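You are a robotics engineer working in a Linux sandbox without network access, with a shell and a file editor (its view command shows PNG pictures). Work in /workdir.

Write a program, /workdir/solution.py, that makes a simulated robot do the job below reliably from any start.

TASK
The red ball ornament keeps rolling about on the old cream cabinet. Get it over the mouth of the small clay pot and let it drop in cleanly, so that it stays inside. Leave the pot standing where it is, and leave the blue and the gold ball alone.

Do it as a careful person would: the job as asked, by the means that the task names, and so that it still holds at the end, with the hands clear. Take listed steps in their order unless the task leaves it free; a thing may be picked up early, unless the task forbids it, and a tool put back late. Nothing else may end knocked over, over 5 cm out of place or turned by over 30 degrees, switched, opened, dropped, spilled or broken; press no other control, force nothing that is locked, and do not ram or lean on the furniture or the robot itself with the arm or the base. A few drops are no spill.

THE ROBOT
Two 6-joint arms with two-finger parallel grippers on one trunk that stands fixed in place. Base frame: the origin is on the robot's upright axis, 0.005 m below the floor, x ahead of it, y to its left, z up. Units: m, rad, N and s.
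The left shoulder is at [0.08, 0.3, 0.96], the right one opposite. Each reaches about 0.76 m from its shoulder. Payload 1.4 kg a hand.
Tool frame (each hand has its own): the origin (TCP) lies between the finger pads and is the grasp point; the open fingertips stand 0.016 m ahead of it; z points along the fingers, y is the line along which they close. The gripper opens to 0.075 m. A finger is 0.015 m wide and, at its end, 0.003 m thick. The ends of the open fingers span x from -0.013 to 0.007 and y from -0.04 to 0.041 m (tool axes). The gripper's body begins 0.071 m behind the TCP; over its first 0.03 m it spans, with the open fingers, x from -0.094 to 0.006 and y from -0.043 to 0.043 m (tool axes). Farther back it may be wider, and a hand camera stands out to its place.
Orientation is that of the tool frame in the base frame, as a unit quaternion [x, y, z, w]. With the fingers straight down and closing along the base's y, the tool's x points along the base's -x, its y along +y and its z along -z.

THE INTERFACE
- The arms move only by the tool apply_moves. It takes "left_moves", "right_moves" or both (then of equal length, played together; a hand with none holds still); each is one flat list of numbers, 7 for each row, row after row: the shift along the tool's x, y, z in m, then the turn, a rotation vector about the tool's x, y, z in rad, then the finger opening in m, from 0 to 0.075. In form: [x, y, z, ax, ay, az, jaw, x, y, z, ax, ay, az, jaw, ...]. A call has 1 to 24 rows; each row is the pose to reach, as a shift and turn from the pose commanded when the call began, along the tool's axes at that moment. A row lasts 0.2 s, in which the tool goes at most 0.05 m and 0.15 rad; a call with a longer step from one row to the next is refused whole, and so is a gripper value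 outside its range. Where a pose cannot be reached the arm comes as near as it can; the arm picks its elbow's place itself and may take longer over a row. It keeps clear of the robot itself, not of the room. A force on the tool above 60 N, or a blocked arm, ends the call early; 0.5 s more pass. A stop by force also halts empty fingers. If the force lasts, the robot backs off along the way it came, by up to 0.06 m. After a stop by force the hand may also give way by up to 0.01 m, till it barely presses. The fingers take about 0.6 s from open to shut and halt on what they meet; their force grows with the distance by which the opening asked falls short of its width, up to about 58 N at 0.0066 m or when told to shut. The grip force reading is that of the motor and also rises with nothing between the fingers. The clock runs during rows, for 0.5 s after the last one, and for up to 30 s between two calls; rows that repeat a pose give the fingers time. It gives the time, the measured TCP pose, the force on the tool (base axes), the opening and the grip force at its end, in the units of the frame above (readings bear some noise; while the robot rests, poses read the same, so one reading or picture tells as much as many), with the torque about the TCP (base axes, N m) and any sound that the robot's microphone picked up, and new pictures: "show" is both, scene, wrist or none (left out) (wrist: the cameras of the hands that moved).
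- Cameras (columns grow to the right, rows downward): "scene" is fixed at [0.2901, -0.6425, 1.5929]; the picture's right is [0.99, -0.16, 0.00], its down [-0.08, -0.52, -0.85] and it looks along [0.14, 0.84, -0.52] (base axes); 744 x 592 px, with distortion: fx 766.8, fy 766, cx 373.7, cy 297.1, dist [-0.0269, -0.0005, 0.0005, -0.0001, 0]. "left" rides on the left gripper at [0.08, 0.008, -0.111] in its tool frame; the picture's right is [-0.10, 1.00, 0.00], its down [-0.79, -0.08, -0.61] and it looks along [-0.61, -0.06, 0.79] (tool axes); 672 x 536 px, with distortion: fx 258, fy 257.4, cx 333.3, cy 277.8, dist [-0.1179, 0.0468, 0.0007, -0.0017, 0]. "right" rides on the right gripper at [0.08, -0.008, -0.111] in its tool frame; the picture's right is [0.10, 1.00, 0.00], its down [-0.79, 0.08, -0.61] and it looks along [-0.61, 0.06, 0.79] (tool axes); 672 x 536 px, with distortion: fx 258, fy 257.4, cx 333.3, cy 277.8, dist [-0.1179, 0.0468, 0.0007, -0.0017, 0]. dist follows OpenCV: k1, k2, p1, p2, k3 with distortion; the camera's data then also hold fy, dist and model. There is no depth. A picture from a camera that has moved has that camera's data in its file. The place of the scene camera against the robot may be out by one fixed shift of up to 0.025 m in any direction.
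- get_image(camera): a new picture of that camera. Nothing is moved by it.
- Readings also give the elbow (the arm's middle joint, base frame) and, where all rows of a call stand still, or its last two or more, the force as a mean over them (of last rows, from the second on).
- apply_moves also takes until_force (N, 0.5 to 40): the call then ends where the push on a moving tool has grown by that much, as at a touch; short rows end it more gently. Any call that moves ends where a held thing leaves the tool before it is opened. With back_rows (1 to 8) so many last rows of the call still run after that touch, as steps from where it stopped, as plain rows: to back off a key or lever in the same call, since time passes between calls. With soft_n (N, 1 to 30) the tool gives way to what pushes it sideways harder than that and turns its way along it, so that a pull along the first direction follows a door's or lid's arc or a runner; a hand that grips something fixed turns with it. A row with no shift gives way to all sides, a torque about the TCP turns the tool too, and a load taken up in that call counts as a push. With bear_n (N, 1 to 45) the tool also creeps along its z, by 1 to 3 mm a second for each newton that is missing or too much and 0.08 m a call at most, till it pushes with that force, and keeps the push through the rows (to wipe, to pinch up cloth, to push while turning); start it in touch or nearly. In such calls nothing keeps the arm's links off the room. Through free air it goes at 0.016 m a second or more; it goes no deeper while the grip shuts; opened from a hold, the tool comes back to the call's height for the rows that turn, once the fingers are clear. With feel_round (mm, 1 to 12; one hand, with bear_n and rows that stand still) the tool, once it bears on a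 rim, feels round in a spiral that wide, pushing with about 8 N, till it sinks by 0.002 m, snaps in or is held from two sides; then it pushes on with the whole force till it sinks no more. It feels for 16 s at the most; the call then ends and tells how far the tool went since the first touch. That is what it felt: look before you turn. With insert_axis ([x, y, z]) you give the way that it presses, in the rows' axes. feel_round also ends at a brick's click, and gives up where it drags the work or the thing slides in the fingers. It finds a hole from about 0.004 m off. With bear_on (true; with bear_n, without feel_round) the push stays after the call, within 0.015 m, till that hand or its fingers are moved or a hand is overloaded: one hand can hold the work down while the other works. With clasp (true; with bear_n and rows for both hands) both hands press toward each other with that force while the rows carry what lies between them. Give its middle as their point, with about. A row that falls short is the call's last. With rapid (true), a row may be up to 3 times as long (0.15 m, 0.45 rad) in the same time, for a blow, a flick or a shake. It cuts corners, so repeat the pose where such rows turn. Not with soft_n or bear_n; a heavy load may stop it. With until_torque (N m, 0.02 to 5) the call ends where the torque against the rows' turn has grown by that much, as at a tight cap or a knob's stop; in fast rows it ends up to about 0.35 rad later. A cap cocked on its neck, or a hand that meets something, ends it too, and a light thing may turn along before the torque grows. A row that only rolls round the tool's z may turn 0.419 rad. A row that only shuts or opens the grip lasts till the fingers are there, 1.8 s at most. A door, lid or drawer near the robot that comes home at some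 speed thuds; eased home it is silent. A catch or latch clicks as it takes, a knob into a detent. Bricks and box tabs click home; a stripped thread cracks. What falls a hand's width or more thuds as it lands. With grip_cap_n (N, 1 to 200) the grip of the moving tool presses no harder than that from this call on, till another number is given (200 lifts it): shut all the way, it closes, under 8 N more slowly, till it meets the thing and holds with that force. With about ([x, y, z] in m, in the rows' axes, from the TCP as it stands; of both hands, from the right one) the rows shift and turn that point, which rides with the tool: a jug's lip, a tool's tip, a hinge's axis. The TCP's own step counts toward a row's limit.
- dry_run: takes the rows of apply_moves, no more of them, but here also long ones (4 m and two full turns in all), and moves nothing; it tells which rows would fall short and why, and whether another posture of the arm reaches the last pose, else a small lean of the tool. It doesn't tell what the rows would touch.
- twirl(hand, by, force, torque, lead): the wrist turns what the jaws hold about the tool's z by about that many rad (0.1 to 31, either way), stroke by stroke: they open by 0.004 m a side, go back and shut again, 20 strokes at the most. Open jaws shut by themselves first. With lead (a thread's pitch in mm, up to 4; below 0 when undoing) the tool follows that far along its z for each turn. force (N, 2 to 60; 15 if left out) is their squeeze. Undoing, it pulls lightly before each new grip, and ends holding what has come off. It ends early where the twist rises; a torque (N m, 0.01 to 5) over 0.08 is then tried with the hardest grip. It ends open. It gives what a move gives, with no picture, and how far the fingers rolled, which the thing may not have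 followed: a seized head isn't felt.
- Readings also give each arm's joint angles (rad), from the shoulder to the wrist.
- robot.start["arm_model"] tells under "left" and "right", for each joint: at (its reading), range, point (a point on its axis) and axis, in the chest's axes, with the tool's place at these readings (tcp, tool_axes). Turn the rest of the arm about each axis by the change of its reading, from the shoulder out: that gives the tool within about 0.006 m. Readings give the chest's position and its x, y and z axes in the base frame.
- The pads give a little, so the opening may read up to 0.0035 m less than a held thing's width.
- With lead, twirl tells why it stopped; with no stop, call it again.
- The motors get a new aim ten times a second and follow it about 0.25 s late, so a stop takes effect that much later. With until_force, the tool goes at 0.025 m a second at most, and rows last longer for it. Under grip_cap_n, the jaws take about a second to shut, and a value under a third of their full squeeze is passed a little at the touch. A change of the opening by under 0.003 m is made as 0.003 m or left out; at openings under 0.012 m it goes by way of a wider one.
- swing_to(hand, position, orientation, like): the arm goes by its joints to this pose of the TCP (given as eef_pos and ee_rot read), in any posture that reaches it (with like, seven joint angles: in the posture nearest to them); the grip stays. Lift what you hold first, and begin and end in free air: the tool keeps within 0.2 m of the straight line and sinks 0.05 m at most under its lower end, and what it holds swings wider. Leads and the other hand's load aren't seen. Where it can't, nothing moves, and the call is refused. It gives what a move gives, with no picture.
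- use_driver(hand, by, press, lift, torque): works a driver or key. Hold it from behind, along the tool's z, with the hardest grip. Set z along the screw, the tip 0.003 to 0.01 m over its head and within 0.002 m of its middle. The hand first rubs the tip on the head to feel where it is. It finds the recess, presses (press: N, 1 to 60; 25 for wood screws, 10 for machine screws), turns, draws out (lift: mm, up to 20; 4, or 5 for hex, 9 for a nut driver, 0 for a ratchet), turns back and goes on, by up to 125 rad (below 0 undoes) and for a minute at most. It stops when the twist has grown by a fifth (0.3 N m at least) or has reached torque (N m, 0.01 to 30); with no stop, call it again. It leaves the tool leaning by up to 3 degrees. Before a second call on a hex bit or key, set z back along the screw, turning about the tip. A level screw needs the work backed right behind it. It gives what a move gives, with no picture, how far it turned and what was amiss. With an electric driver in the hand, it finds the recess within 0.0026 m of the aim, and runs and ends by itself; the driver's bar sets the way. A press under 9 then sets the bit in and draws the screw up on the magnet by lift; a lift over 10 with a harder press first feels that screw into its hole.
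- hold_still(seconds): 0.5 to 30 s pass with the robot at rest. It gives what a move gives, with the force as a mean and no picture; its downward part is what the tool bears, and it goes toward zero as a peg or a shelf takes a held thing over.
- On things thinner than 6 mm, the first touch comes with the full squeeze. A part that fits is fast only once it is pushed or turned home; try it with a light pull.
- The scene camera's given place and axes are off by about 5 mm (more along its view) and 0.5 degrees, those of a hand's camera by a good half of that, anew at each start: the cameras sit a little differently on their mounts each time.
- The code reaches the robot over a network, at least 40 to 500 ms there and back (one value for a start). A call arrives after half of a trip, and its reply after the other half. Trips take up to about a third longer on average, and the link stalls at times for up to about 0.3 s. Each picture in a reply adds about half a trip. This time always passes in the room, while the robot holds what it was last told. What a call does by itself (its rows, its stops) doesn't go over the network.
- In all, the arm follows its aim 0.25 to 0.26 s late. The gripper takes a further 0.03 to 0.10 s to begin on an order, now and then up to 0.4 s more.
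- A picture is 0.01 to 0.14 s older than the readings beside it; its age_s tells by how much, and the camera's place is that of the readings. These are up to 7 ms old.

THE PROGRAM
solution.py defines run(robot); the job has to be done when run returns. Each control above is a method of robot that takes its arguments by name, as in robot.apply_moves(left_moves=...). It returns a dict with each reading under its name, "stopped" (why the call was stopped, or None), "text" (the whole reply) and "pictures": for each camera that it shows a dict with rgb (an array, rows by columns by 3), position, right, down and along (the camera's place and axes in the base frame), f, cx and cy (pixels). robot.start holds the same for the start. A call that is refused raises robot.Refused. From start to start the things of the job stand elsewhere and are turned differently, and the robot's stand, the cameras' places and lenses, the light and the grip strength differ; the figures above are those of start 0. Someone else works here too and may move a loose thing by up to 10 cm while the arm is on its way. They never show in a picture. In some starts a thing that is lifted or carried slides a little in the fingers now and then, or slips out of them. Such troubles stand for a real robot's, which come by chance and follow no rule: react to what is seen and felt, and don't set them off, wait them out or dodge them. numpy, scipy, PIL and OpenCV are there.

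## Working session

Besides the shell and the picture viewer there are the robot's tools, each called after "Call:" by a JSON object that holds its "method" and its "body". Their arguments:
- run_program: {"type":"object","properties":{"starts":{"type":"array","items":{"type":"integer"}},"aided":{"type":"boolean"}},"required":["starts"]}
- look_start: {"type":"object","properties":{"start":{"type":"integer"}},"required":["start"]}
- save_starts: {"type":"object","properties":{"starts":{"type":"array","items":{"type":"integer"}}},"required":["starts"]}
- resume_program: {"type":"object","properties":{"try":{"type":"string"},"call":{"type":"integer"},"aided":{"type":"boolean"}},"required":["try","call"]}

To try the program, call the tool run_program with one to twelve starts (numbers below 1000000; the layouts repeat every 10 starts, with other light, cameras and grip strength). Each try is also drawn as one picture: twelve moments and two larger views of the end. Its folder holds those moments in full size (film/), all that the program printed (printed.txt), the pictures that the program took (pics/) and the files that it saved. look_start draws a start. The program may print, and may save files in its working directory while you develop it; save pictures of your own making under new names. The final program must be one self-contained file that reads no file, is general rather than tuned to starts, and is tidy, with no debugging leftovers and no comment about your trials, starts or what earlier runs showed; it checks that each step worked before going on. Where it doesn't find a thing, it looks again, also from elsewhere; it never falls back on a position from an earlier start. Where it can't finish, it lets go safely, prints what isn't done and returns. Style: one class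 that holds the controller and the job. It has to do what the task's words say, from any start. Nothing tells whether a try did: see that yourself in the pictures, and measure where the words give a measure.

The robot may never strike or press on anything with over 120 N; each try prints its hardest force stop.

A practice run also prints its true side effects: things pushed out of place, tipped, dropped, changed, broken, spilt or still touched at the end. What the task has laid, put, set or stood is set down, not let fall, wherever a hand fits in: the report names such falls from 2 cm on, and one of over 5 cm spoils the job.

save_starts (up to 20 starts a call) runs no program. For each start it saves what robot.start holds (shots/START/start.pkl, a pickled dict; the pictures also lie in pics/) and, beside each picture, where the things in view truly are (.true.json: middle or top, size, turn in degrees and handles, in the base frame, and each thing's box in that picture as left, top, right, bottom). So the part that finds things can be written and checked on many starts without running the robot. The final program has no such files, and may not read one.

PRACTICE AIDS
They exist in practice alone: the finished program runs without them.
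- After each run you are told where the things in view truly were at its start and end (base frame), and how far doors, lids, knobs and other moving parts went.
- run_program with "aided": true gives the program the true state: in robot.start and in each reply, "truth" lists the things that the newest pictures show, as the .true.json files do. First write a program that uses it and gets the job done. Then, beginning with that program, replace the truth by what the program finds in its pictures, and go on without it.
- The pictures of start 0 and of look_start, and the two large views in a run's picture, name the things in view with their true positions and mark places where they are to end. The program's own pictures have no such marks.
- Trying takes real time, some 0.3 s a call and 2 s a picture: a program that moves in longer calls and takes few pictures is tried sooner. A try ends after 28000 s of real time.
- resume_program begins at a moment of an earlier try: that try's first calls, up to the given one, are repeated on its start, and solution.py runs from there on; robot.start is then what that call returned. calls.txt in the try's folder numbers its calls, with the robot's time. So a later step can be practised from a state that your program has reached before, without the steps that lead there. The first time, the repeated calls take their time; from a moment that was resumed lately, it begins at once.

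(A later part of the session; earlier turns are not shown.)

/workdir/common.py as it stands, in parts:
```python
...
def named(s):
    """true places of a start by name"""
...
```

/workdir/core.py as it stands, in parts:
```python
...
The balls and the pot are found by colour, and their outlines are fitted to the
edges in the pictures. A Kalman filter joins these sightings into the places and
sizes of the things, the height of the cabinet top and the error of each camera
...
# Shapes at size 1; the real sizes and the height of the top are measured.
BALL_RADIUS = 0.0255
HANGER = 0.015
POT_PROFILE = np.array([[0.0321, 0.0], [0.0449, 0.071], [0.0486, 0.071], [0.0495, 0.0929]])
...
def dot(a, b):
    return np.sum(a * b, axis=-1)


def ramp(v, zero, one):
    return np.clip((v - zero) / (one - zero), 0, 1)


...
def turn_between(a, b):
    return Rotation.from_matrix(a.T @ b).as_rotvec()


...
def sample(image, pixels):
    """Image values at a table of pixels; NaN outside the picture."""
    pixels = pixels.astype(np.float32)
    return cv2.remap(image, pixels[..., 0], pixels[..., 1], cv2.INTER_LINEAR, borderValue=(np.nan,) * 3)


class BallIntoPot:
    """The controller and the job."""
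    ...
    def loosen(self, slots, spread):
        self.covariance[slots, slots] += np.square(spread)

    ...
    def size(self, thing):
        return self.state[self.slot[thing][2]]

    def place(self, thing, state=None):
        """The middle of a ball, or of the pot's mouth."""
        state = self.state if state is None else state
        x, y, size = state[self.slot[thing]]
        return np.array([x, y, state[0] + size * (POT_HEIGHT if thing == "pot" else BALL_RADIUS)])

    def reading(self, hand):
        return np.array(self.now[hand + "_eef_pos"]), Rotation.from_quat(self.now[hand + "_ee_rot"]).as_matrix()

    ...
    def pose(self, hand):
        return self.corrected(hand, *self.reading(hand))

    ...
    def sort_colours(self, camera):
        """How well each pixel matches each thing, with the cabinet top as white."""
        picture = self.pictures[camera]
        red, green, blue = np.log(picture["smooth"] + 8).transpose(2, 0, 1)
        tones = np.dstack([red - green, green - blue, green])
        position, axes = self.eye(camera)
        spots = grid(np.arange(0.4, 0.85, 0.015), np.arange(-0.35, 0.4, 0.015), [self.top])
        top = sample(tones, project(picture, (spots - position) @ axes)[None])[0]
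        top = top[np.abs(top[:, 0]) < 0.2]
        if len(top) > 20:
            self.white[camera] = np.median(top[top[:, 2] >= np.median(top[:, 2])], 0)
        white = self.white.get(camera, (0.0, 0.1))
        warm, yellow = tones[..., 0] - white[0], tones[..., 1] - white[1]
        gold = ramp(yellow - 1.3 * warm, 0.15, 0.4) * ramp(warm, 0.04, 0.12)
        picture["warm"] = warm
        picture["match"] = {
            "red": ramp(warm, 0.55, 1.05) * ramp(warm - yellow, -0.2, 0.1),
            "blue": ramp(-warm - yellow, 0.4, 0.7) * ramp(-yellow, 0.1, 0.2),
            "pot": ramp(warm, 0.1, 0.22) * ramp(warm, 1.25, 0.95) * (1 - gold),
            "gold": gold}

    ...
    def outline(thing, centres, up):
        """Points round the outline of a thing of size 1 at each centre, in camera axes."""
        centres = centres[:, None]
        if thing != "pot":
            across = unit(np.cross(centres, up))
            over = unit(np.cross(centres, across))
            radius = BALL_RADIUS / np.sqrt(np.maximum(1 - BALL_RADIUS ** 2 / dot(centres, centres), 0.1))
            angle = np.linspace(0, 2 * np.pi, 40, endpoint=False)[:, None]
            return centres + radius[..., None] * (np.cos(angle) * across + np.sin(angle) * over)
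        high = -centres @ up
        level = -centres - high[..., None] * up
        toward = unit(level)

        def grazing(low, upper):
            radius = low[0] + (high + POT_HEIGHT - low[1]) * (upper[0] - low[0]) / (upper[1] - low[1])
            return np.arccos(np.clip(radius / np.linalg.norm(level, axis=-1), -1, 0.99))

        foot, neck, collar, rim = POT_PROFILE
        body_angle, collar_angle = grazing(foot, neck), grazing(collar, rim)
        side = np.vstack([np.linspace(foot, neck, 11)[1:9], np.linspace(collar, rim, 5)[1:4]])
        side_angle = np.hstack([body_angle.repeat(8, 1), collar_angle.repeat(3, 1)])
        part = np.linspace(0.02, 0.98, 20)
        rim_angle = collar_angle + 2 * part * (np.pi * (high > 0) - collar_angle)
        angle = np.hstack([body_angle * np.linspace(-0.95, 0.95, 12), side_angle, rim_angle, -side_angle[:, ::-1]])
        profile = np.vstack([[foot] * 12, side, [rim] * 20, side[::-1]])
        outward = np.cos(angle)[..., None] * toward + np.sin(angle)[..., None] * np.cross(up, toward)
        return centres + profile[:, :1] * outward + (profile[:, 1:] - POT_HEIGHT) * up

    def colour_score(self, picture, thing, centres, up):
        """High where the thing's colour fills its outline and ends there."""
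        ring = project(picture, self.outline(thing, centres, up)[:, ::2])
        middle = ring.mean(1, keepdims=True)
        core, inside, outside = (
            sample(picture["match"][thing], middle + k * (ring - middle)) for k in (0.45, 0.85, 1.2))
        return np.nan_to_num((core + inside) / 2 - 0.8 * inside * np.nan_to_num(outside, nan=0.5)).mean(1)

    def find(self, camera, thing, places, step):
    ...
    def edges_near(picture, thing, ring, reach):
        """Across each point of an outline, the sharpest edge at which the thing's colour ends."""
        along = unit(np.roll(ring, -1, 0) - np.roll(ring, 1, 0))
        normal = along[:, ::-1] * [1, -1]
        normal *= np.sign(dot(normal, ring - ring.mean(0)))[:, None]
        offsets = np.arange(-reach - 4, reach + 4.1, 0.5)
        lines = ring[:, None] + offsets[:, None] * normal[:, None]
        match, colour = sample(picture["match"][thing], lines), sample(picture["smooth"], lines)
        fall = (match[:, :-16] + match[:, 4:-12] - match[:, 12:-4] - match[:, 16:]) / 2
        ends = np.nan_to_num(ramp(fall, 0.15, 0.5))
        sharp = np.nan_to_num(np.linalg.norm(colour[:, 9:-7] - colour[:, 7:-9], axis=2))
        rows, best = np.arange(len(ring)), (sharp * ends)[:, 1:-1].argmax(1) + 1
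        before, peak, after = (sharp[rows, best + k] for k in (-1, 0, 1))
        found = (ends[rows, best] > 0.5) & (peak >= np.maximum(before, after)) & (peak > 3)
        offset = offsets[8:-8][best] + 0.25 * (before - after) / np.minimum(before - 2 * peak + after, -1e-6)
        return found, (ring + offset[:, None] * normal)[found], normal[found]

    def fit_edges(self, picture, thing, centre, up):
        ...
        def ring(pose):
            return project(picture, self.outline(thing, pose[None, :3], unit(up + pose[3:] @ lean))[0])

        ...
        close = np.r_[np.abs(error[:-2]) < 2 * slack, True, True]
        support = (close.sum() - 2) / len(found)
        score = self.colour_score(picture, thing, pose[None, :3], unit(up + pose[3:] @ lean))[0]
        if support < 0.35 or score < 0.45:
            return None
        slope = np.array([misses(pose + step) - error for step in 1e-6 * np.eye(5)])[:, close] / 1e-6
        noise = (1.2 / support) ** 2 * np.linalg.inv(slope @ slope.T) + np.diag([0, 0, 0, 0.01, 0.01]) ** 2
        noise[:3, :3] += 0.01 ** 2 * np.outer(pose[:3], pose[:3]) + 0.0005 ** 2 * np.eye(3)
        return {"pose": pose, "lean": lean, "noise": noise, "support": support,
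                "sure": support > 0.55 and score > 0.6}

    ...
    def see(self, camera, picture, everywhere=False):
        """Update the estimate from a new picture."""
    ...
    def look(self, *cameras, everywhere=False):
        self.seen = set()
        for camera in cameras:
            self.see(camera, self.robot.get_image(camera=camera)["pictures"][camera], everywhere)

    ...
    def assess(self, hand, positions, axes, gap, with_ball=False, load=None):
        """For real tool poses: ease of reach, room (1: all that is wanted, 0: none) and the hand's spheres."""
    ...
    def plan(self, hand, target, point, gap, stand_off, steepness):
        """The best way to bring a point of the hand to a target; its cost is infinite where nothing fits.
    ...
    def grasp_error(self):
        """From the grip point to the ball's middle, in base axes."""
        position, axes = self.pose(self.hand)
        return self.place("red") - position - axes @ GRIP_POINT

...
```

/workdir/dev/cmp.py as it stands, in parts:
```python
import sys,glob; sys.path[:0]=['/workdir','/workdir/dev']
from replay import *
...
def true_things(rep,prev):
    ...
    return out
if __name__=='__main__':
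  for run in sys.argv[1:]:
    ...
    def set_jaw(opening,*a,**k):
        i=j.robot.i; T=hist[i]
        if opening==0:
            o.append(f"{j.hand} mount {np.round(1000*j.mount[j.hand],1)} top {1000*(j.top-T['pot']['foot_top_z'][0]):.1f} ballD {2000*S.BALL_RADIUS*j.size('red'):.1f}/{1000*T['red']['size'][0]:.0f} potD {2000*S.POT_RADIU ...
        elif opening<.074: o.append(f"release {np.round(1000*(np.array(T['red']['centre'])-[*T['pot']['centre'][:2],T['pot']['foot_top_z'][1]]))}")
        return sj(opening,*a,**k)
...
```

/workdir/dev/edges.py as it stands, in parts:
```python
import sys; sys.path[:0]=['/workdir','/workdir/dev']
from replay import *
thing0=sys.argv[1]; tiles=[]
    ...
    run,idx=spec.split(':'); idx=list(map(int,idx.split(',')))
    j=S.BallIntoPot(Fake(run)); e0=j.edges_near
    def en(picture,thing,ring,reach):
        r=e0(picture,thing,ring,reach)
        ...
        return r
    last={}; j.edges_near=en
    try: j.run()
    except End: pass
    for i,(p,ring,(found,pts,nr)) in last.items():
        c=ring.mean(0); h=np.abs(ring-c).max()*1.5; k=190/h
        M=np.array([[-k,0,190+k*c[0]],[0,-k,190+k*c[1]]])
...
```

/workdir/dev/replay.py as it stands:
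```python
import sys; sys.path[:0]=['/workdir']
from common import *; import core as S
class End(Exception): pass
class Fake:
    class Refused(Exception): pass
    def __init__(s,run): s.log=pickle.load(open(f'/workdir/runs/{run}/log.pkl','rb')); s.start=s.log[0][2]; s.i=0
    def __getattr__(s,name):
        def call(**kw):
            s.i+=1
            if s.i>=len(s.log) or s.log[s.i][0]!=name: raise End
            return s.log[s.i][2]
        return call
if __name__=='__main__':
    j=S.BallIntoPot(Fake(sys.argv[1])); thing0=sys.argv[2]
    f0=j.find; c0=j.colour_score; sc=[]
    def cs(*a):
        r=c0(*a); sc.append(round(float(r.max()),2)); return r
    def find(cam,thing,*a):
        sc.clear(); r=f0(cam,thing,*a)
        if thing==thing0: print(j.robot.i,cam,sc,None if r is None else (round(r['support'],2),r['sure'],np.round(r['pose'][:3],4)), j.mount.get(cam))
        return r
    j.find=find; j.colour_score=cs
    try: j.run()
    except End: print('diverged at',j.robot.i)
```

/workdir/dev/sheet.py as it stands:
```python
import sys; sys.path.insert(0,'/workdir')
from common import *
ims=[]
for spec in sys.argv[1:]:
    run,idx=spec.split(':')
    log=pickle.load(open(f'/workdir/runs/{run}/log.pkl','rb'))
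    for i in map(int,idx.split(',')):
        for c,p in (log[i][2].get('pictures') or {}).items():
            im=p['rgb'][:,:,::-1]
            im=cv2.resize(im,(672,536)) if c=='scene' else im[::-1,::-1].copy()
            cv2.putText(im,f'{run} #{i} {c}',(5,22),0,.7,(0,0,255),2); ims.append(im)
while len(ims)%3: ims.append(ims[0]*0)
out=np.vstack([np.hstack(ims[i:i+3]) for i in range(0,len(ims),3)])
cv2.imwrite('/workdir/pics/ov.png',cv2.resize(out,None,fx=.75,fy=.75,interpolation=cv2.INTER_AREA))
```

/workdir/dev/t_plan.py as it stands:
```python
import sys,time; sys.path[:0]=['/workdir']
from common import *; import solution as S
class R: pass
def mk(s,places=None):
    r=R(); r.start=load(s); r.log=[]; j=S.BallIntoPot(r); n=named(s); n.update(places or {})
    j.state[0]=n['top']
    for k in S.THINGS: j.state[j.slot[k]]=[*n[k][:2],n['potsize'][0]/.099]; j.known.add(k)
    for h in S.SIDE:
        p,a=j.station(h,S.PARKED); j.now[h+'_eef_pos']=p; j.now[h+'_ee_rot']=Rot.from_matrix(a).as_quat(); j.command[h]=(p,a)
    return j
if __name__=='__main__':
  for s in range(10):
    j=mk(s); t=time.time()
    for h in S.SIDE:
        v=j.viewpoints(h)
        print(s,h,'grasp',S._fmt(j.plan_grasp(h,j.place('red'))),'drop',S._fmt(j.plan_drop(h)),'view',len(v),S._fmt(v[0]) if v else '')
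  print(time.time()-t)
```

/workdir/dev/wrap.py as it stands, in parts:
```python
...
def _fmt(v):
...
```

View /workdir/pics/ov.png

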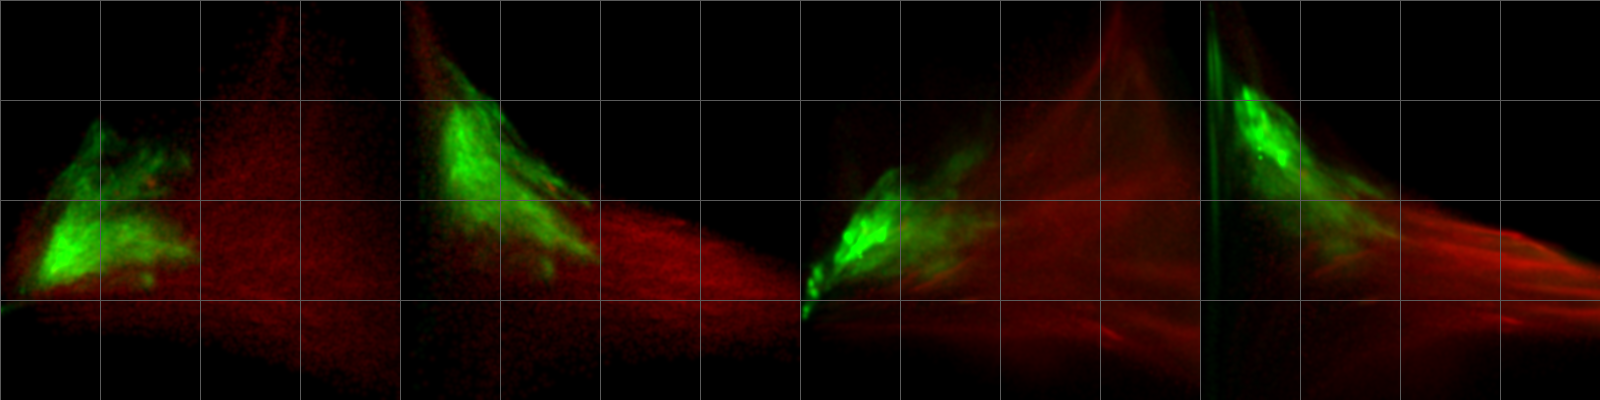

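```bash
cd /workdir && cat > dev/feed.py <<'E'
"""decision-free replay of logged runs with the present perception"""
import sys,glob; sys.path[:0]=['/workdir','/workdir/dev']
from cmp import *
def feed(run,cb=None,patch=None):
    f=Fake(run); s=int(run.split('start')[1]); n=named(s); j=S.BallIntoPot(f)
    if patch: patch(j)
    T={k:{'centre':n[k]} for k in S.THINGS}; T=true_things(f.start,T)
    j.see('scene',f.start['pictures']['scene'],True)
    for i,(name,kw,rep) in enumerate(f.log[1:],1):
        f.i=i; before={h:j.reading(h) for h in S.SIDE}; ev=None
        for h in S.SIDE:
            if h+'_moves' in kw:
                jaw=kw[h+'_moves'][-1]
                if jaw==0 and j.held is None: j.hand=h; cb and cb('close',j,T,rep); j.held=S.GRIP_POINT
                elif jaw>0 and h==j.hand and j.held is not None: cb and cb('open',j,T,rep); j.held=None
        j.now.update(rep); T=true_things(rep,T)
        for h,(o,fr) in before.items():
            if h+'_moves' in kw:
                p,a=j.reading(h); tr=np.linalg.norm(p-o)+.2*np.linalg.norm(S.turn_between(fr,a))
                j.loosen(j.slot[h],np.repeat([.012,.03],3)*np.sqrt(tr+.003))
        j.seen=set()
        for c,p in (rep.get('pictures') or {}).items(): j.see(c,p,name=='get_image'); cb and cb('see '+c,j,T,rep)
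    return j
if __name__=='__main__':
  E=[]; SUP={k:[] for k in S.THINGS}
  for run in sys.argv[1:]:
    run=run.split('/')[-1]; o=[]; sup=[]
    def patch(j):
        f0=j.find
        def find(cam,thing,*a):
            r=f0(cam,thing,*a)
            if thing=='red': sup.append('-' if r is None else str(min(9,int(10*r['support']))))
            if r: SUP[thing].append(r['support'])
            return r
        j.find=find
    def cb(ev,j,T,rep):
        if ev=='close': o.append(f"top {1000*(j.top-T['pot']['foot_top_z'][0]):5.1f} ball {2*S.BALL_RADIUS*j.size('red')/T['red']['size'][0]:.3f} pot {2*S.POT_RADIUS*j.size('pot')/T['pot']['size'][0]:.3f} gerr {np.round(1000*j.grasp_error()@j.pose(j.hand)[1])}")
        if ev=='open':
            true=np.array(T['red']['centre'])-[0,0,.003]-[*T['pot']['centre'][:2],T['pot']['foot_top_z'][1]]
            p,a=j.pose(j.hand); e=1000*(p+a@j.held-j.place('pot')-true); E.append(e); o.append(f"held {np.round(1000*j.held)} err {np.round(e)}")
    feed(run,cb,patch); print(run,''.join(sup).ljust(22),' '.join(o))
  print('rms',np.sqrt(np.mean(np.square(E),0)).round(1),'mean',np.mean(E,0).round(1),{k:(len(v),np.percentile(v,[5,50]).round(2).tolist()) for k,v in SUP.items()})
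E
python dev/feed.py runs/008_* runs/009_*; python - <<'E'
s=open('/workdir/core.py').read()
def rep(a,b):
    global s
    assert s.count(a)==1,(a,s.count(a)); s=s.replace(a,b)
rep('ramp(warm - yellow, -0.2, 0.1)','ramp(warm - 0.45 * yellow, 0.1, 0.4)')
rep('''        match, colour = sample(picture["match"][thing], lines), sample(picture["smooth"], lines)
''','''        match, colour = sample(picture["match"][thing], lines), sample(picture["smooth"], lines)
        if thing == "red":
            match += ramp(sample(picture["warm"], lines), 0.1, 0.5)
''')
rep('BALL_RADIUS = 0.0255\n','BALL_RADIUS = 0.027\nBALL_OUTLINE = 0.96 * BALL_RADIUS  # without the pale rim of the gloss\n')
rep('radius = BALL_RADIUS / np.sqrt(np.maximum(1 - BALL_RADIUS ** 2','radius = BALL_OUTLINE / np.sqrt(np.maximum(1 - BALL_OUTLINE ** 2')
open('/workdir/core.py','w').write(s)
E
python dev/feed.py runs/008_* runs/009_*
```

```text
008_start0 7-64664434-345-        top  -3.3 ball 0.924 pot 0.966 gerr [1. 1. 1.] held [-4.  0.  4.] err [-0. -0. -0.]
009_start1 89966666666666646-     top   2.7 ball 0.947 pot 0.982 gerr [-1.  1. -1.] held [ 1. -0.  5.] err [-5. -1.  0.]
009_start17 8878876676433-45       top  -4.1 ball 0.939 pot 0.989 gerr [ 1. -0. -1.] held [-5. -0.  2.] err [ 1. -2. -2.]
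009_start2 9-96667776675465665    top  -5.3 ball 0.933 pot 0.980 gerr [-0. -1.  0.] held [-6.  0. -1.] err [-5.  3.  1.]
009_start3 899999                 
009_start4 89976655655556         top   3.4 ball 0.934 pot 0.976 gerr [-0. -1. -0.] held [-4. -1.  4.] err [-1. -0. -1.]
009_start5 7764443454-4--54----   top  -0.1 ball 0.930 pot 0.978 gerr [-0. -1.  1.] held [-4.  0.  4.] err [ 5. -3. -0.]
009_start6 89988755756674-        top   7.3 ball 0.924 pot 0.983 gerr [-0. -0. -1.] held [-4.  0. -1.] err [-2.  2. -3.]
009_start8 7975654556454-5444-    top  -1.5 ball 0.943 pot 0.981 gerr [-2.  1. -1.] held [-4.  0.  4.] err [-1.  0. -2.]
009_start9 987555557455445        top  -4.1 ball 0.940 pot 1.003 gerr [ 1. -0. -2.] held [-4.  0.  4.] err [-1. -1. -1.]
rms [3.  1.7 1.5] mean [-1.1 -0.2 -0.8] {'pot': (90, [0.5, 0.74]), 'blue': (64, [0.4, 0.76]), 'gold': (98, [0.5, 0.75]), 'red': (141, [0.4, 0.6])}
008_start0 89889887778677-        top  -3.0 ball 0.966 pot 0.965 gerr [0. 1. 1.] held [-3.  0.  2.] err [-2.  1. -0.]
009_start1 89966666667657667-     top   1.5 ball 0.992 pot 0.984 gerr [-1.  1. -0.] held [ 1. -0.  5.] err [-5. -1.  0.]
009_start17 999999988876666-       top  -4.0 ball 0.981 pot 0.989 gerr [ 1.  0. -2.] held [-4.  0. -0.] err [-0. -1. -1.]
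009_start2 9-96556776687788775    top  -5.1 ball 0.973 pot 0.980 gerr [-0. -1. -0.] held [-6.  0. -0.] err [-5.  3.  2.]
009_start3 999999                 
009_start4 89987777678777         top   1.1 ball 0.976 pot 0.978 gerr [ 1. -1. -1.] held [-3.  0.  3.] err [-2.  0. -1.]
009_start5 8887887788776-773---   top  -0.2 ball 0.970 pot 0.978 gerr [ 2. -1. -5.] held [ 1.  1. -5.] err [-3.  1. -2.]
009_start6 89987965767785-        top   7.4 ball 0.965 pot 0.979 gerr [ 0. -0. -2.] held [-4.  0. -1.] err [-3.  2. -3.]
009_start8 999778776768676666-    top  -2.1 ball 0.979 pot 0.981 gerr [-1.  1. -2.] held [-2.  0.  0.] err [-4.  0.  1.]
009_start9 998777777896654        top  -6.0 ball 0.984 pot 0.997 gerr [ 1. -0. -1.] held [-2. -1.  1.] err [-4. -2.  0.]
rms [3.4 1.6 1.3] mean [-3.1  0.5 -0.4] {'pot': (90, [0.5, 0.74]), 'blue': (65, [0.38, 0.75]), 'gold': (99, [0.5, 0.75]), 'red': (147, [0.57, 0.78])}
```

```bash
cd /workdir && sed -i 's/BALL_OUTLINE = 0.96 /BALL_OUTLINE = 0.965 /' core.py; for r in 009_start5 009_start2; do grep -v 'plan_' runs/$r/trace.txt | sed -e 's/ top [0-9.]* size [0-9. ]*//; s/{..}//; s/-> None//; s/blue\[[^]]*\]/B/; s/gold\[[^]]*\]/G/' | cut -c1-170 | tail -n +5; done; python dev/sheet.py 009_start5:11,13,15 009_start2:5,8,11
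```

```text
  8.8 #4 travel(right, [0.27, -0.3, 0.9437], <head 0 tilt 0 side 0>) -> True [0.1s]
     11.5 #5 see(left, )  red[0.509, 0.183]gerr [ 22.   -3.2 -81.9] [0.1s]
 11.5 #5 travel(left, [0.4858, 0.1893, 1.0119], <head -15 tilt 30 side 0>) -> True [0.2s]
     13.3 #6 see(left, )  red[0.508, 0.183]gerr [  9.2  -2.3 -64.1] [0.1s]
     15.1 #7 see(left, )  red[0.511, 0.182]gerr [ 13.1  -6.  -42.8] [0.1s]
     16.9 #8 see(left, )  red[0.512, 0.181]gerr [  5.2  -3.3 -19.9] [0.1s]
     18.3 #9 see(left, )  red[0.509, 0.181]gerr [-1.  -1.5 -5.4] [0.1s]
     19.4 #10 see(left, )  red[0.51, 0.181]gerr [ 0.4 -1.4 -0.7] [0.1s]
 19.4 #10 close_in((0.001, <head -15 tilt 30 side 0>, [-0.2489, 0.0648, 0.9664])) -> True [0.4s]
     22.9 #11 see(left, )  held [-4.  0.  4.] derr [ 184.3 -190.    85.8] gap 0.0487 [0.1s]
     24.9 #12 see(left, )  held [-4.  0.  4.] derr [ 195.3 -192.6   62.3] gap 0.0487 [0.1s]
 24.9 #12 pick_up((0.001, <head -15 tilt 30 side 0>, [-0.2489, 0.0648, 0.9664])) -> True [0.9s]
     30.3 #13 see(left, )  pot[0.696, -0.012]held [-4.  0.  4.] derr [  9.1 -27.5 -32.2] gap 0.0477 [0.1s]
 30.3 #13 travel(left, [0.6889, -0.0062, 1.0463], <head -26 tilt 73 side 0>) -> True [0.2s]
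     32.2 #14 see(left, )  pot[0.694, -0.011]held [-4.  0.  4.] derr [ -2.4   6.9 -12.3] gap 0.0477 [0.1s]
     33.6 #15 see(left, )  pot[0.68, 0.008]held [-4.  0.  4.] derr [-15.8  24.8  -0.8] gap 0.0477 [0.1s]
 33.6 #15 carry_to_pot(<head -26 tilt 73 side 0>) -> False [0.4s]
     36.2 #16 see(left, )  pot[0.68, 0.007]held [-4.  0.  4.] derr [  4.1   1.1 -44.9] gap 0.0477 [0.1s]
 36.2 #16 travel(left, [0.676, 0.0104, 1.0462], <head -26 tilt 72 side 0>) -> True [0.2s]
     38.0 #17 see(left, )  pot[0.68, 0.008]held [-4.  0.  4.] derr [ -2.1   2.3 -16.4] gap 0.0477 [0.1s]
     39.4 #18 see(left, )  pot[0.68, 0.008]held [-4.  0.  4.] derr [-0.9  0.7  6.4] gap 0.0477 [0.1s]
     40.5 #19 see(left, )  pot[0.68, 0.008]held [-4.  0.  4.] derr [-1.   0.3  6.5] gap 0.0477 [0.1s]
     41.7 #20 see(left, )  pot[0.68, 0.008]held [-4.  0.  4.] derr [ 0.2 -0.2  4.1] gap 0.0477 [0.1s]
 41.7 #20 carry_to_pot(<head -26 tilt 72 side 0>) -> True [0.5s]
 45.9 #23 deliver() -> True [1.1s]
     50.4 #24 see(left, )  pot[0.685, -0.009] Ggerr [-132.5  253.9 -161.1] [0.1s]
 50.4 #24 travel(left, [0.6264, -0.0548, 1.1047], <head -25 tilt 70 side 70>) -> True [0.2s]
 50.4 #24 shows_ball_in_pot(left) -> True [0.0s]
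 50.4 #24 ball_in_pot() -> True [0.2s]
 57.2 #26 travel(left, [0.27, 0.3, 0.9463], <head 0 tilt 0 side 0>) -> True [0.1s]
  7.8 #4 travel(right, [0.27, -0.3, 0.9284], <head 0 tilt 0 side 0>) -> True [0.1s]
     10.8 #5 see(left, )  pot[0.495, 0.127] G red[0.634, 0.066]gerr [ 53.8 -92.4 -73.2] [0.1s]
 10.8 #5 travel(left, [0.5747, 0.1587, 0.9891], <head -37 tilt 35 side -9>) -> True [0.2s]
 10.8 #5 pick_up((3.561, <head -37 tilt 35 side -9>, [-0.3781, 0.3195, 0.8689])) -> False [0.3s]
     10.8 #6 see(left, , True)  pot[0.495, 0.127] G red[0.633, 0.066]gerr [ 53.  -92.2 -73.4] [0.1s]
     10.8 #8 see(left, , True)  G red[0.634, 0.066]gerr [ 53.1 -92.1 -73.5] [0.1s]
 10.8 #8 ball_at_rest(left) -> True [0.3s]
 10.8 #8 choose_grasp() -> (1.339, <head 11 tilt 52 side -2>, [-0.2359, -0.0223, 0.9715]) [0.5s]
     16.1 #9 see(left, )  red[0.637, 0.072]gerr [ 25.8  10.  -96.8] [0.1s]
 16.1 #9 travel(left, [0.608, 0.0628, 0.9984], <head 11 tilt 52 side -2>) -> True [0.2s]
     18.2 #10 see(left, )  red[0.637, 0.07]gerr [ 14.3   0.5 -57.5] [0.1s]
     19.7 #11 see(left, )  red[0.637, 0.069]gerr [ 10.2  -0.1 -37.5] [0.1s]
     21.2 #12 see(left, )  red[0.636, 0.068]gerr [  2.5  -0.3 -18.6] [0.0s]
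     22.5 #13 see(left, )  red[0.636, 0.068]gerr [  1.6   0.4 -10.8] [0.0s]
     23.8 #14 see(left, )  red[0.636, 0.067]gerr [ 0.2 -1.   0.3] [0.0s]
 23.8 #14 close_in((1.339, <head 11 tilt 52 side -2>, [-0.2359, -0.0223, 0.9715])) -> True [0.4s]
     26.4 #15 see(left, )  held [-4.  0.  4.] derr [-141.7   57.8   93. ] gap 0.0521 [0.0s]
     28.4 #16 see(left, )  held [-4.  0.  4.] derr [-131.4   55.5   73.3] gap 0.0521 [0.0s]
 28.4 #16 pick_up((1.339, <head 11 tilt 52 side -2>, [-0.2359, -0.0223, 0.9715])) -> True [0.7s]
     32.5 #17 see(left, )  pot[0.495, 0.127] G red[0.636, 0.066]held [-6.4  0.5 -0.2] derr [  0.9   3.2 -31.4] gap 0.0521 [0.1s]
 32.5 #17 travel(left, [0.4897, 0.1288, 1.041], <head -22 tilt 32 side 0>) -> True [0.2s]
     33.8 #18 see(left, )  pot[0.495, 0.127] G red[0.636, 0.066]held [-6.2  0.5 -0.5] derr [  2.7  -0.4 -20.8] gap 0.0521 [0.1s]
     35.1 #19 see(left, )  pot[0.495, 0.127] G red[0.636, 0.066]held [-6.   0.5 -0.9] derr [ 0.8 -0.1 -8. ] gap 0.0521 [0.1s]
     36.4 #20 see(left, )  pot[0.495, 0.127] G red[0.636, 0.067]held [-6.3  0.4 -0.5] derr [-0.1  0.2  1.5] gap 0.0521 [0.1s]
 36.4 #20 carry_to_pot(<head -22 tilt 32 side 0>) -> True [0.5s]
 41.2 #23 deliver() -> True [0.6s]
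     43.0 #24 see(left, )  G red[0.501, 0.122]gerr [  -1.7    3.7 -188.5] [0.1s]
 43.0 #24 travel(left, [0.5007, 0.1164, 1.1058], <head -22 tilt 40 side 0>) -> True [0.2s]
 43.0 #24 shows_ball_in_pot(left) -> True [0.0s]
 43.0 #24 ball_in_pot() -> True [0.2s]
 46.9 #25 travel(left, [0.27, 0.3, 0.93], <head 0 tilt 0 side 0>) -> True [0.1s]
```

View /workdir/pics/ov.png

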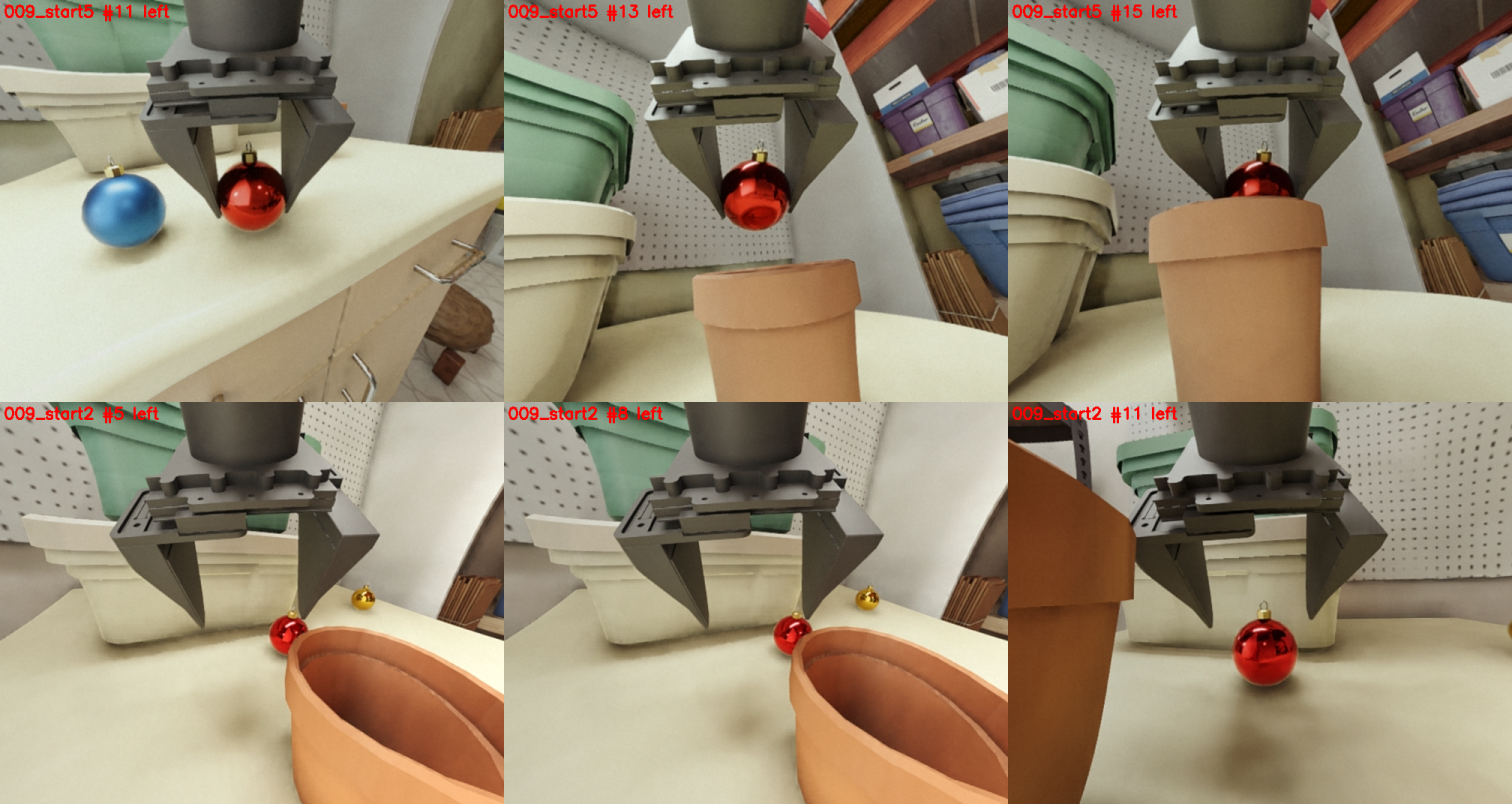

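```bash
cd /workdir && cat > dev/t_carry.py <<'E'
import sys; sys.path[:0]=['/workdir','/workdir/dev']
from feed import *
for run in sys.argv[1:]:
    run=run.split('/')[-1]; last={}
    def patch(j):
        f0=j.find
        def find(cam,thing,*a):
            r=f0(cam,thing,*a); last[thing]=r; return r
        j.find=find
    def cb(ev,j,T,rep):
        if ev.startswith('see') and j.held is not None:
            true=np.array(T['red']['centre'])-[0,0,.003]-[*T['pot']['centre'][:2],T['pot']['foot_top_z'][1]]
            if np.linalg.norm(true[:2])>.06: return
            p,a=j.pose(j.hand); f=last.get('pot')
            print(run,j.robot.i,'true',np.round(1000*true),'err',np.round(1000*(p+a@j.held-j.place('pot')-true)),sorted(j.seen&{'pot','red'}),f and (round(f['support'],2),np.round(f['pose'],3).tolist(),np.round(1000*np.sqrt(np.diag(f['noise']))).tolist()))
    feed(run,cb,patch)
E
python dev/t_carry.py runs/009_start5 runs/009_start6 | sed 's/np.float64//'; python - <<'E'
s=open('/workdir/dev/edges.py').read()
s=s.replace('from replay import *','from feed import *').replace('''    j=S.BallIntoPot(Fake(run)); e0=j.edges_near
''','''    e0=S.BallIntoPot.edges_near
    def patch(job):
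        global j
        j=job; j.edges_near=en
''').replace('''    last={}; j.edges_near=en
    try: j.run()
    except End: pass
''','''    last={}; feed(run,None,patch)
''').replace('c=ring.mean(0); h=np.abs(ring-c).max()*1.5','ok=ring[(np.abs(ring-300)<400).all(1)]; c=ok.mean(0); h=np.abs(ok-c).max()*1.3')
open('/workdir/dev/edges.py','w').write(s)
E
python dev/edges.py pot 009_start5:13,14,15 009_start2:8
```

```text
009_start5 13 true [ 5.  4. 53.] err [-19.  25.   1.] ['pot', 'red'] ((0.48), [-0.034, -0.066, 0.17, 0.006, 0.048], [5.0, 3.0, 9.0, 16.0, 37.0])
009_start5 14 true [ 13. -24.  38.] err [-12.  15.  -4.] ['pot', 'red'] ((0.44), [0.005, -0.035, 0.128, -0.035, -0.091], [6.0, 4.0, 15.0, 21.0, 46.0])
009_start5 15 true [ 11. -22.  23.] err [-0.  0. -1.] ['pot'] ((0.69), [0.014, -0.018, 0.118, 0.002, -0.002], [1.0, 1.0, 1.0, 11.0, 14.0])
009_start5 16 true [-7.  0. 67.] err [-4.  3. -2.] ['pot', 'red'] ((0.37), [-0.035, -0.101, 0.207, -0.025, -0.084], [11.0, 10.0, 27.0, 23.0, 80.0])
009_start5 17 true [-3.  1. 39.] err [-1.  0. -3.] ['pot', 'red'] ((0.69), [-0.001, -0.039, 0.135, -0.004, -0.011], [1.0, 1.0, 2.0, 11.0, 16.0])
009_start5 18 true [-4.  2. 16.] err [-2.  1. -2.] ['pot'] ((0.94), [0.0, -0.018, 0.145, -0.001, -0.01], [1.0, 1.0, 2.0, 11.0, 12.0])
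009_start5 19 true [-4.  3. 16.] err [-2.  1. -2.] ['pot'] ((0.96), [-0.0, -0.018, 0.146, 0.001, -0.005], [1.0, 1.0, 2.0, 11.0, 12.0])
009_start5 20 true [-5.  3. 18.] err [-2.  1. -2.] ['pot'] ((0.96), [-0.001, -0.021, 0.146, -0.002, -0.006], [1.0, 1.0, 2.0, 11.0, 12.0])
009_start6 13 true [ 1. -3. 39.] err [-3.  2. -2.] ['pot', 'red'] ((0.54), [0.0, -0.036, 0.133, 0.013, 0.0], [1.0, 1.0, 2.0, 13.0, 21.0])
009_start6 14 true [ 1. -4. 39.] err [-3.  3. -3.] ['pot', 'red'] ((0.56), [0.0, -0.036, 0.132, 0.011, -0.014], [1.0, 1.0, 2.0, 13.0, 20.0])
009_start6 15 true [ 1. -4. 25.] err [-3.  2. -3.] ['pot'] ((0.63), [0.002, -0.022, 0.135, 0.002, -0.009], [1.0, 1.0, 2.0, 12.0, 17.0])
```

View /workdir/pics/ov.png

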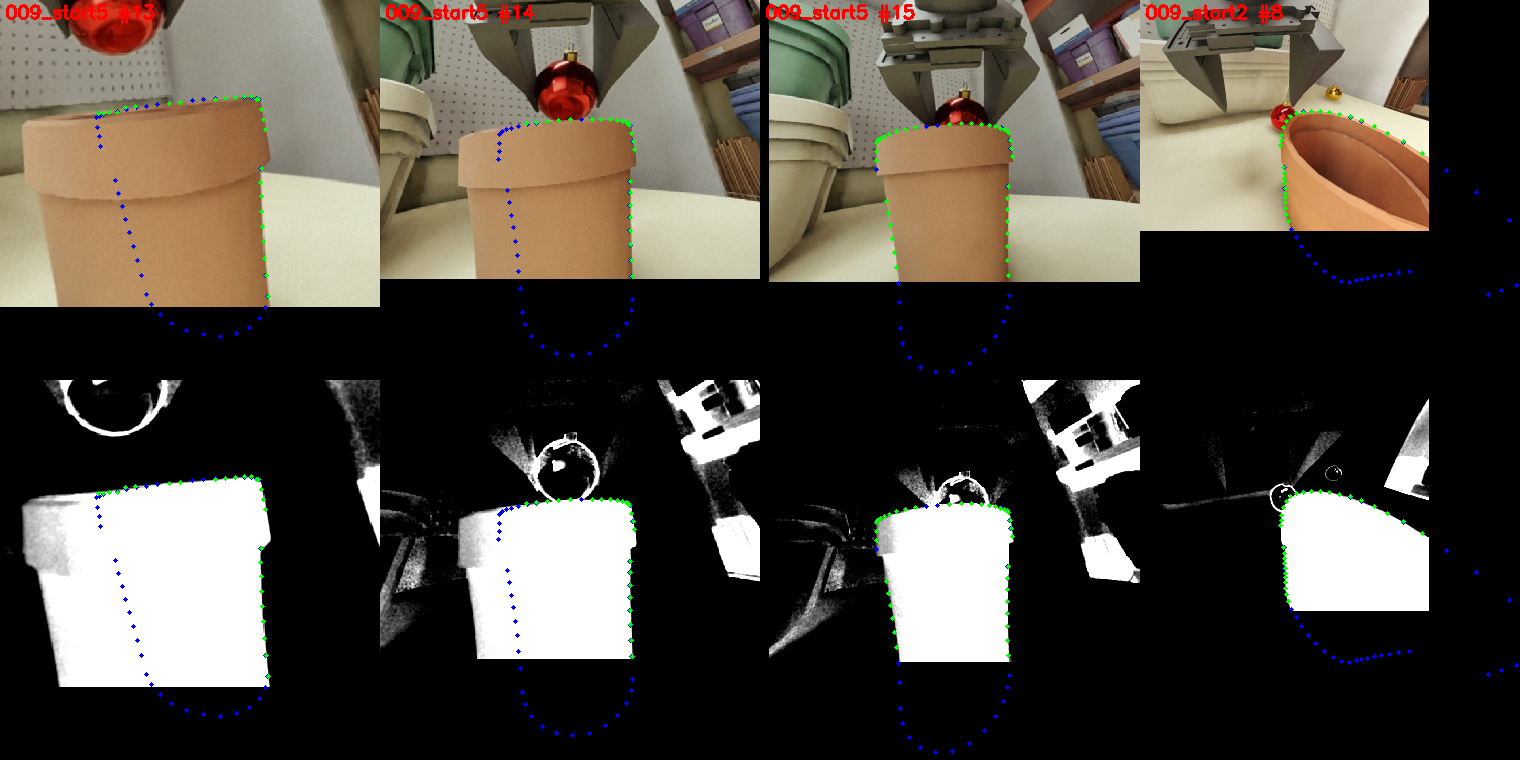

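```bash
cd /workdir && python - <<'E'
s=open('/workdir/core.py').read()
def rep(a,b):
    global s
    assert s.count(a)==1,(a,s.count(a)); s=s.replace(a,b)
rep('''        """High where the thing's colour fills its outline and ends there."""''','''        """High where the thing's colour fills its outline and ends there; what is out of view counts little."""''')
rep('''        return np.nan_to_num((core + inside) / 2 - 0.8 * inside * np.nan_to_num(outside, nan=0.5)).mean(1)
''','''        score = (core + inside) / 2 - 0.8 * inside * outside
        return np.average(np.nan_to_num(score, nan=0.3), axis=1, weights=np.where(np.isnan(score), 0.2, 1))
''')
rep('''        return {"pose": pose, "lean"''','''        if thing == "pot" and np.trace(noise[:3, :3]) > 0.045 ** 2 * dot(pose[:3], pose[:3]):
            return None
        return {"pose": pose, "lean"''')
open('/workdir/core.py','w').write(s)
E
python dev/t_carry.py runs/009_start5 | sed 's/np.float64//' | cut -c1-110; python dev/feed.py runs/008_* runs/009_* | tail -1; cat core.py dev/wrap.py > solution.py; cat > dev/t_env.py <<'E'
import sys; sys.path[:0]=['/workdir','/workdir/dev']
from t_plan import *
j=mk(3); j.known={'red'}
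for gp,gap in(([-.004,0,.003],.075),([.001,0,.007],.066),([.007,0,.007],.066),([.012,0,.006],.066),([.016,0,.006],.064)):
    for d in(.66,.68,.69,.70,.71,.72,.73,.74):
        t=np.array([.06+d,-.3,j.place('red')[2]]); j.arm['right']['base'][0]=.06
        a=j.plan('right',t,np.array(gp),gap,.07,(0,.8)); e,r,(c,rad)=j.assess('right',(t-a.axes@gp)[None],a.axes[None],gap); low=c[0,:,2]-rad-j.top
        print(gp,d,S._fmt(a)[:42],'spare %.1f'%(e[0]*20),'tip %.1f cam %.1f'%(1000*low[:2*len(S.FINGER)].min(),1000*low[2*len(S.FINGER):].min()))
        if np.isinf(a.cost): break
E
python dev/t_env.py
```

```text
009_start5 13 true [ 5.  4. 53.] err [-0. -0. -4.] ['pot', 'red'] ((0.43), [-0.009, -0.048, 0.122, 0.002, 0.01
009_start5 14 true [ 13. -24.  38.] err [-1.  1. -2.] ['pot', 'red'] ((0.46), [0.014, -0.031, 0.11, 0.011, -0.
009_start5 15 true [ 11. -22.  23.] err [-2.  1. -1.] ['pot'] ((0.67), [0.014, -0.018, 0.118, 0.001, -0.001], 
009_start5 16 true [-7.  0. 67.] err [-3.  1. -2.] ['pot', 'red'] ((0.46), [-0.001, -0.068, 0.127, 0.007, -0.0
009_start5 17 true [-3.  1. 39.] err [-2.  1. -2.] ['pot', 'red'] ((0.69), [-0.001, -0.039, 0.135, -0.005, 0.0
009_start5 18 true [-4.  2. 16.] err [-2.  1. -2.] ['pot'] ((0.94), [0.0, -0.018, 0.145, -0.001, 0.0], [1.0, 1
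009_start5 19 true [-4.  3. 16.] err [-2.  1. -2.] ['pot'] ((0.96), [-0.0, -0.018, 0.146, -0.0, 0.0], [1.0, 1.
009_start5 20 true [-5.  3. 18.] err [-3.  1. -2.] ['pot'] ((0.96), [-0.001, -0.02, 0.146, -0.002, -0.002], [1
rms [3.1 1.5 1.2] mean [-2.9  0.5 -0.5] {'pot': (93, [0.46, 0.74]), 'blue': (66, [0.36, 0.76]), 'gold': (98, [0.5, 0.75]), 'red': (149, [0.55, 0.78])}
[-0.004, 0, 0.003] 0.66 (0.357, <head 1 tilt 50 side -2>, [-0.4314 spare 12.9 tip 7.8 cam 17.4
[-0.004, 0, 0.003] 0.68 (2.102, <head 2 tilt 53 side -6>, [-0.4562 spare 3.5 tip 5.3 cam 12.0
[-0.004, 0, 0.003] 0.69 (3.838, <head 3 tilt 55 side -9>, [-0.4845 spare 3.8 tip 3.2 cam 6.8
[-0.004, 0, 0.003] 0.7 (inf, <head 4 tilt 58 side -12>, [-0.5129, spare 2.7 tip 1.3 cam 2.6
[0.001, 0, 0.007] 0.66 (0.103, <head 0 tilt 52 side -1>, [-0.4447 spare 17.7 tip 14.7 cam 19.1
[0.001, 0, 0.007] 0.68 (0.889, <head 5 tilt 55 side -13>, [-0.499 spare 11.1 tip 7.7 cam 16.7
[0.001, 0, 0.007] 0.69 (1.623, <head 5 tilt 56 side -16>, [-0.520 spare 7.5 tip 6.4 cam 14.4
[0.001, 0, 0.007] 0.7 (2.671, <head 6 tilt 58 side -19>, [-0.549 spare 5.6 tip 5.0 cam 11.3
[0.001, 0, 0.007] 0.71 (4.237, <head 7 tilt 61 side -22>, [-0.589 spare 6.4 tip 3.1 cam 7.2
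[0.001, 0, 0.007] 0.72 (5.979, <head 7 tilt 62 side -25>, [-0.618 spare 3.6 tip 1.9 cam 4.5
[0.001, 0, 0.007] 0.73 (inf, <head 8 tilt 65 side -28>, [-0.6586, spare 2.9 tip 0.3 cam 1.1
[0.007, 0, 0.007] 0.66 (0.084, <head 0 tilt 54 side -0>, [-0.457, spare 19.2 tip 20.5 cam 19.4
[0.007, 0, 0.007] 0.68 (0.746, <head 6 tilt 56 side -15>, [-0.517 spare 13.3 tip 11.8 cam 17.9
[0.007, 0, 0.007] 0.69 (1.230, <head 7 tilt 58 side -21>, [-0.567 spare 12.8 tip 8.3 cam 17.5
[0.007, 0, 0.007] 0.7 (1.861, <head 8 tilt 59 side -23>, [-0.589 spare 8.3 tip 7.2 cam 16.1
[0.007, 0, 0.007] 0.71 (2.735, <head 9 tilt 61 side -25>, [-0.612 spare 4.5 tip 6.2 cam 14.1
[0.007, 0, 0.007] 0.72 (4.060, <head 10 tilt 64 side -30>, [-0.66 spare 8.4 tip 4.0 cam 9.1
[0.007, 0, 0.007] 0.73 (5.578, <head 10 tilt 66 side -33>, [-0.69 spare 6.2 tip 2.8 cam 6.4
[0.007, 0, 0.007] 0.74 (7.507, <head 11 tilt 68 side -36>, [-0.73 spare 4.7 tip 1.4 cam 3.4
[0.012, 0, 0.006] 0.66 (0.087, <head 0 tilt 55 side -0>, [-0.4669 spare 19.6 tip 24.0 cam 19.7
[0.012, 0, 0.006] 0.68 (0.714, <head 6 tilt 58 side -14>, [-0.524 spare 14.0 tip 15.9 cam 17.6
[0.012, 0, 0.006] 0.69 (1.194, <head 8 tilt 59 side -21>, [-0.575 spare 13.2 tip 11.8 cam 17.8
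[0.012, 0, 0.006] 0.7 (1.715, <head 10 tilt 61 side -27>, [-0.62 spare 12.9 tip 8.6 cam 17.7
[0.012, 0, 0.006] 0.71 (2.345, <head 11 tilt 63 side -30>, [-0.66 spare 11.3 tip 6.9 cam 16.0
[0.012, 0, 0.006] 0.72 (3.243, <head 11 tilt 65 side -33>, [-0.69 spare 9.6 tip 5.7 cam 13.2
[0.012, 0, 0.006] 0.73 (4.269, <head 12 tilt 66 side -34>, [-0.71 spare 3.3 tip 5.3 cam 11.7
[0.012, 0, 0.006] 0.74 (5.796, <head 12 tilt 69 side -38>, [-0.75 spare 3.8 tip 3.7 cam 7.9
[0.016, 0, 0.006] 0.66 (0.091, <head 0 tilt 56 side 0>, [-0.4726, spare 19.4 tip 27.7 cam 21.0
[0.016, 0, 0.006] 0.68 (0.626, <head 5 tilt 59 side -12>, [-0.521 spare 13.6 tip 20.8 cam 17.8
[0.016, 0, 0.006] 0.69 (1.098, <head 7 tilt 60 side -19>, [-0.571 spare 13.1 tip 16.5 cam 17.7
[0.016, 0, 0.006] 0.7 (1.620, <head 9 tilt 62 side -25>, [-0.617 spare 12.0 tip 13.4 cam 17.5
[0.016, 0, 0.006] 0.71 (2.170, <head 12 tilt 63 side -31>, [-0.67 spare 12.3 tip 10.0 cam 17.8
[0.016, 0, 0.006] 0.72 (2.763, <head 13 tilt 65 side -35>, [-0.71 spare 10.4 tip 7.8 cam 17.7
[0.016, 0, 0.006] 0.73 (3.521, <head 13 tilt 67 side -38>, [-0.74 spare 7.8 tip 6.7 cam 15.2
[0.016, 0, 0.006] 0.74 (4.572, <head 12 tilt 69 side -41>, [-0.77 spare 5.8 tip 5.5 cam 12.6
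```

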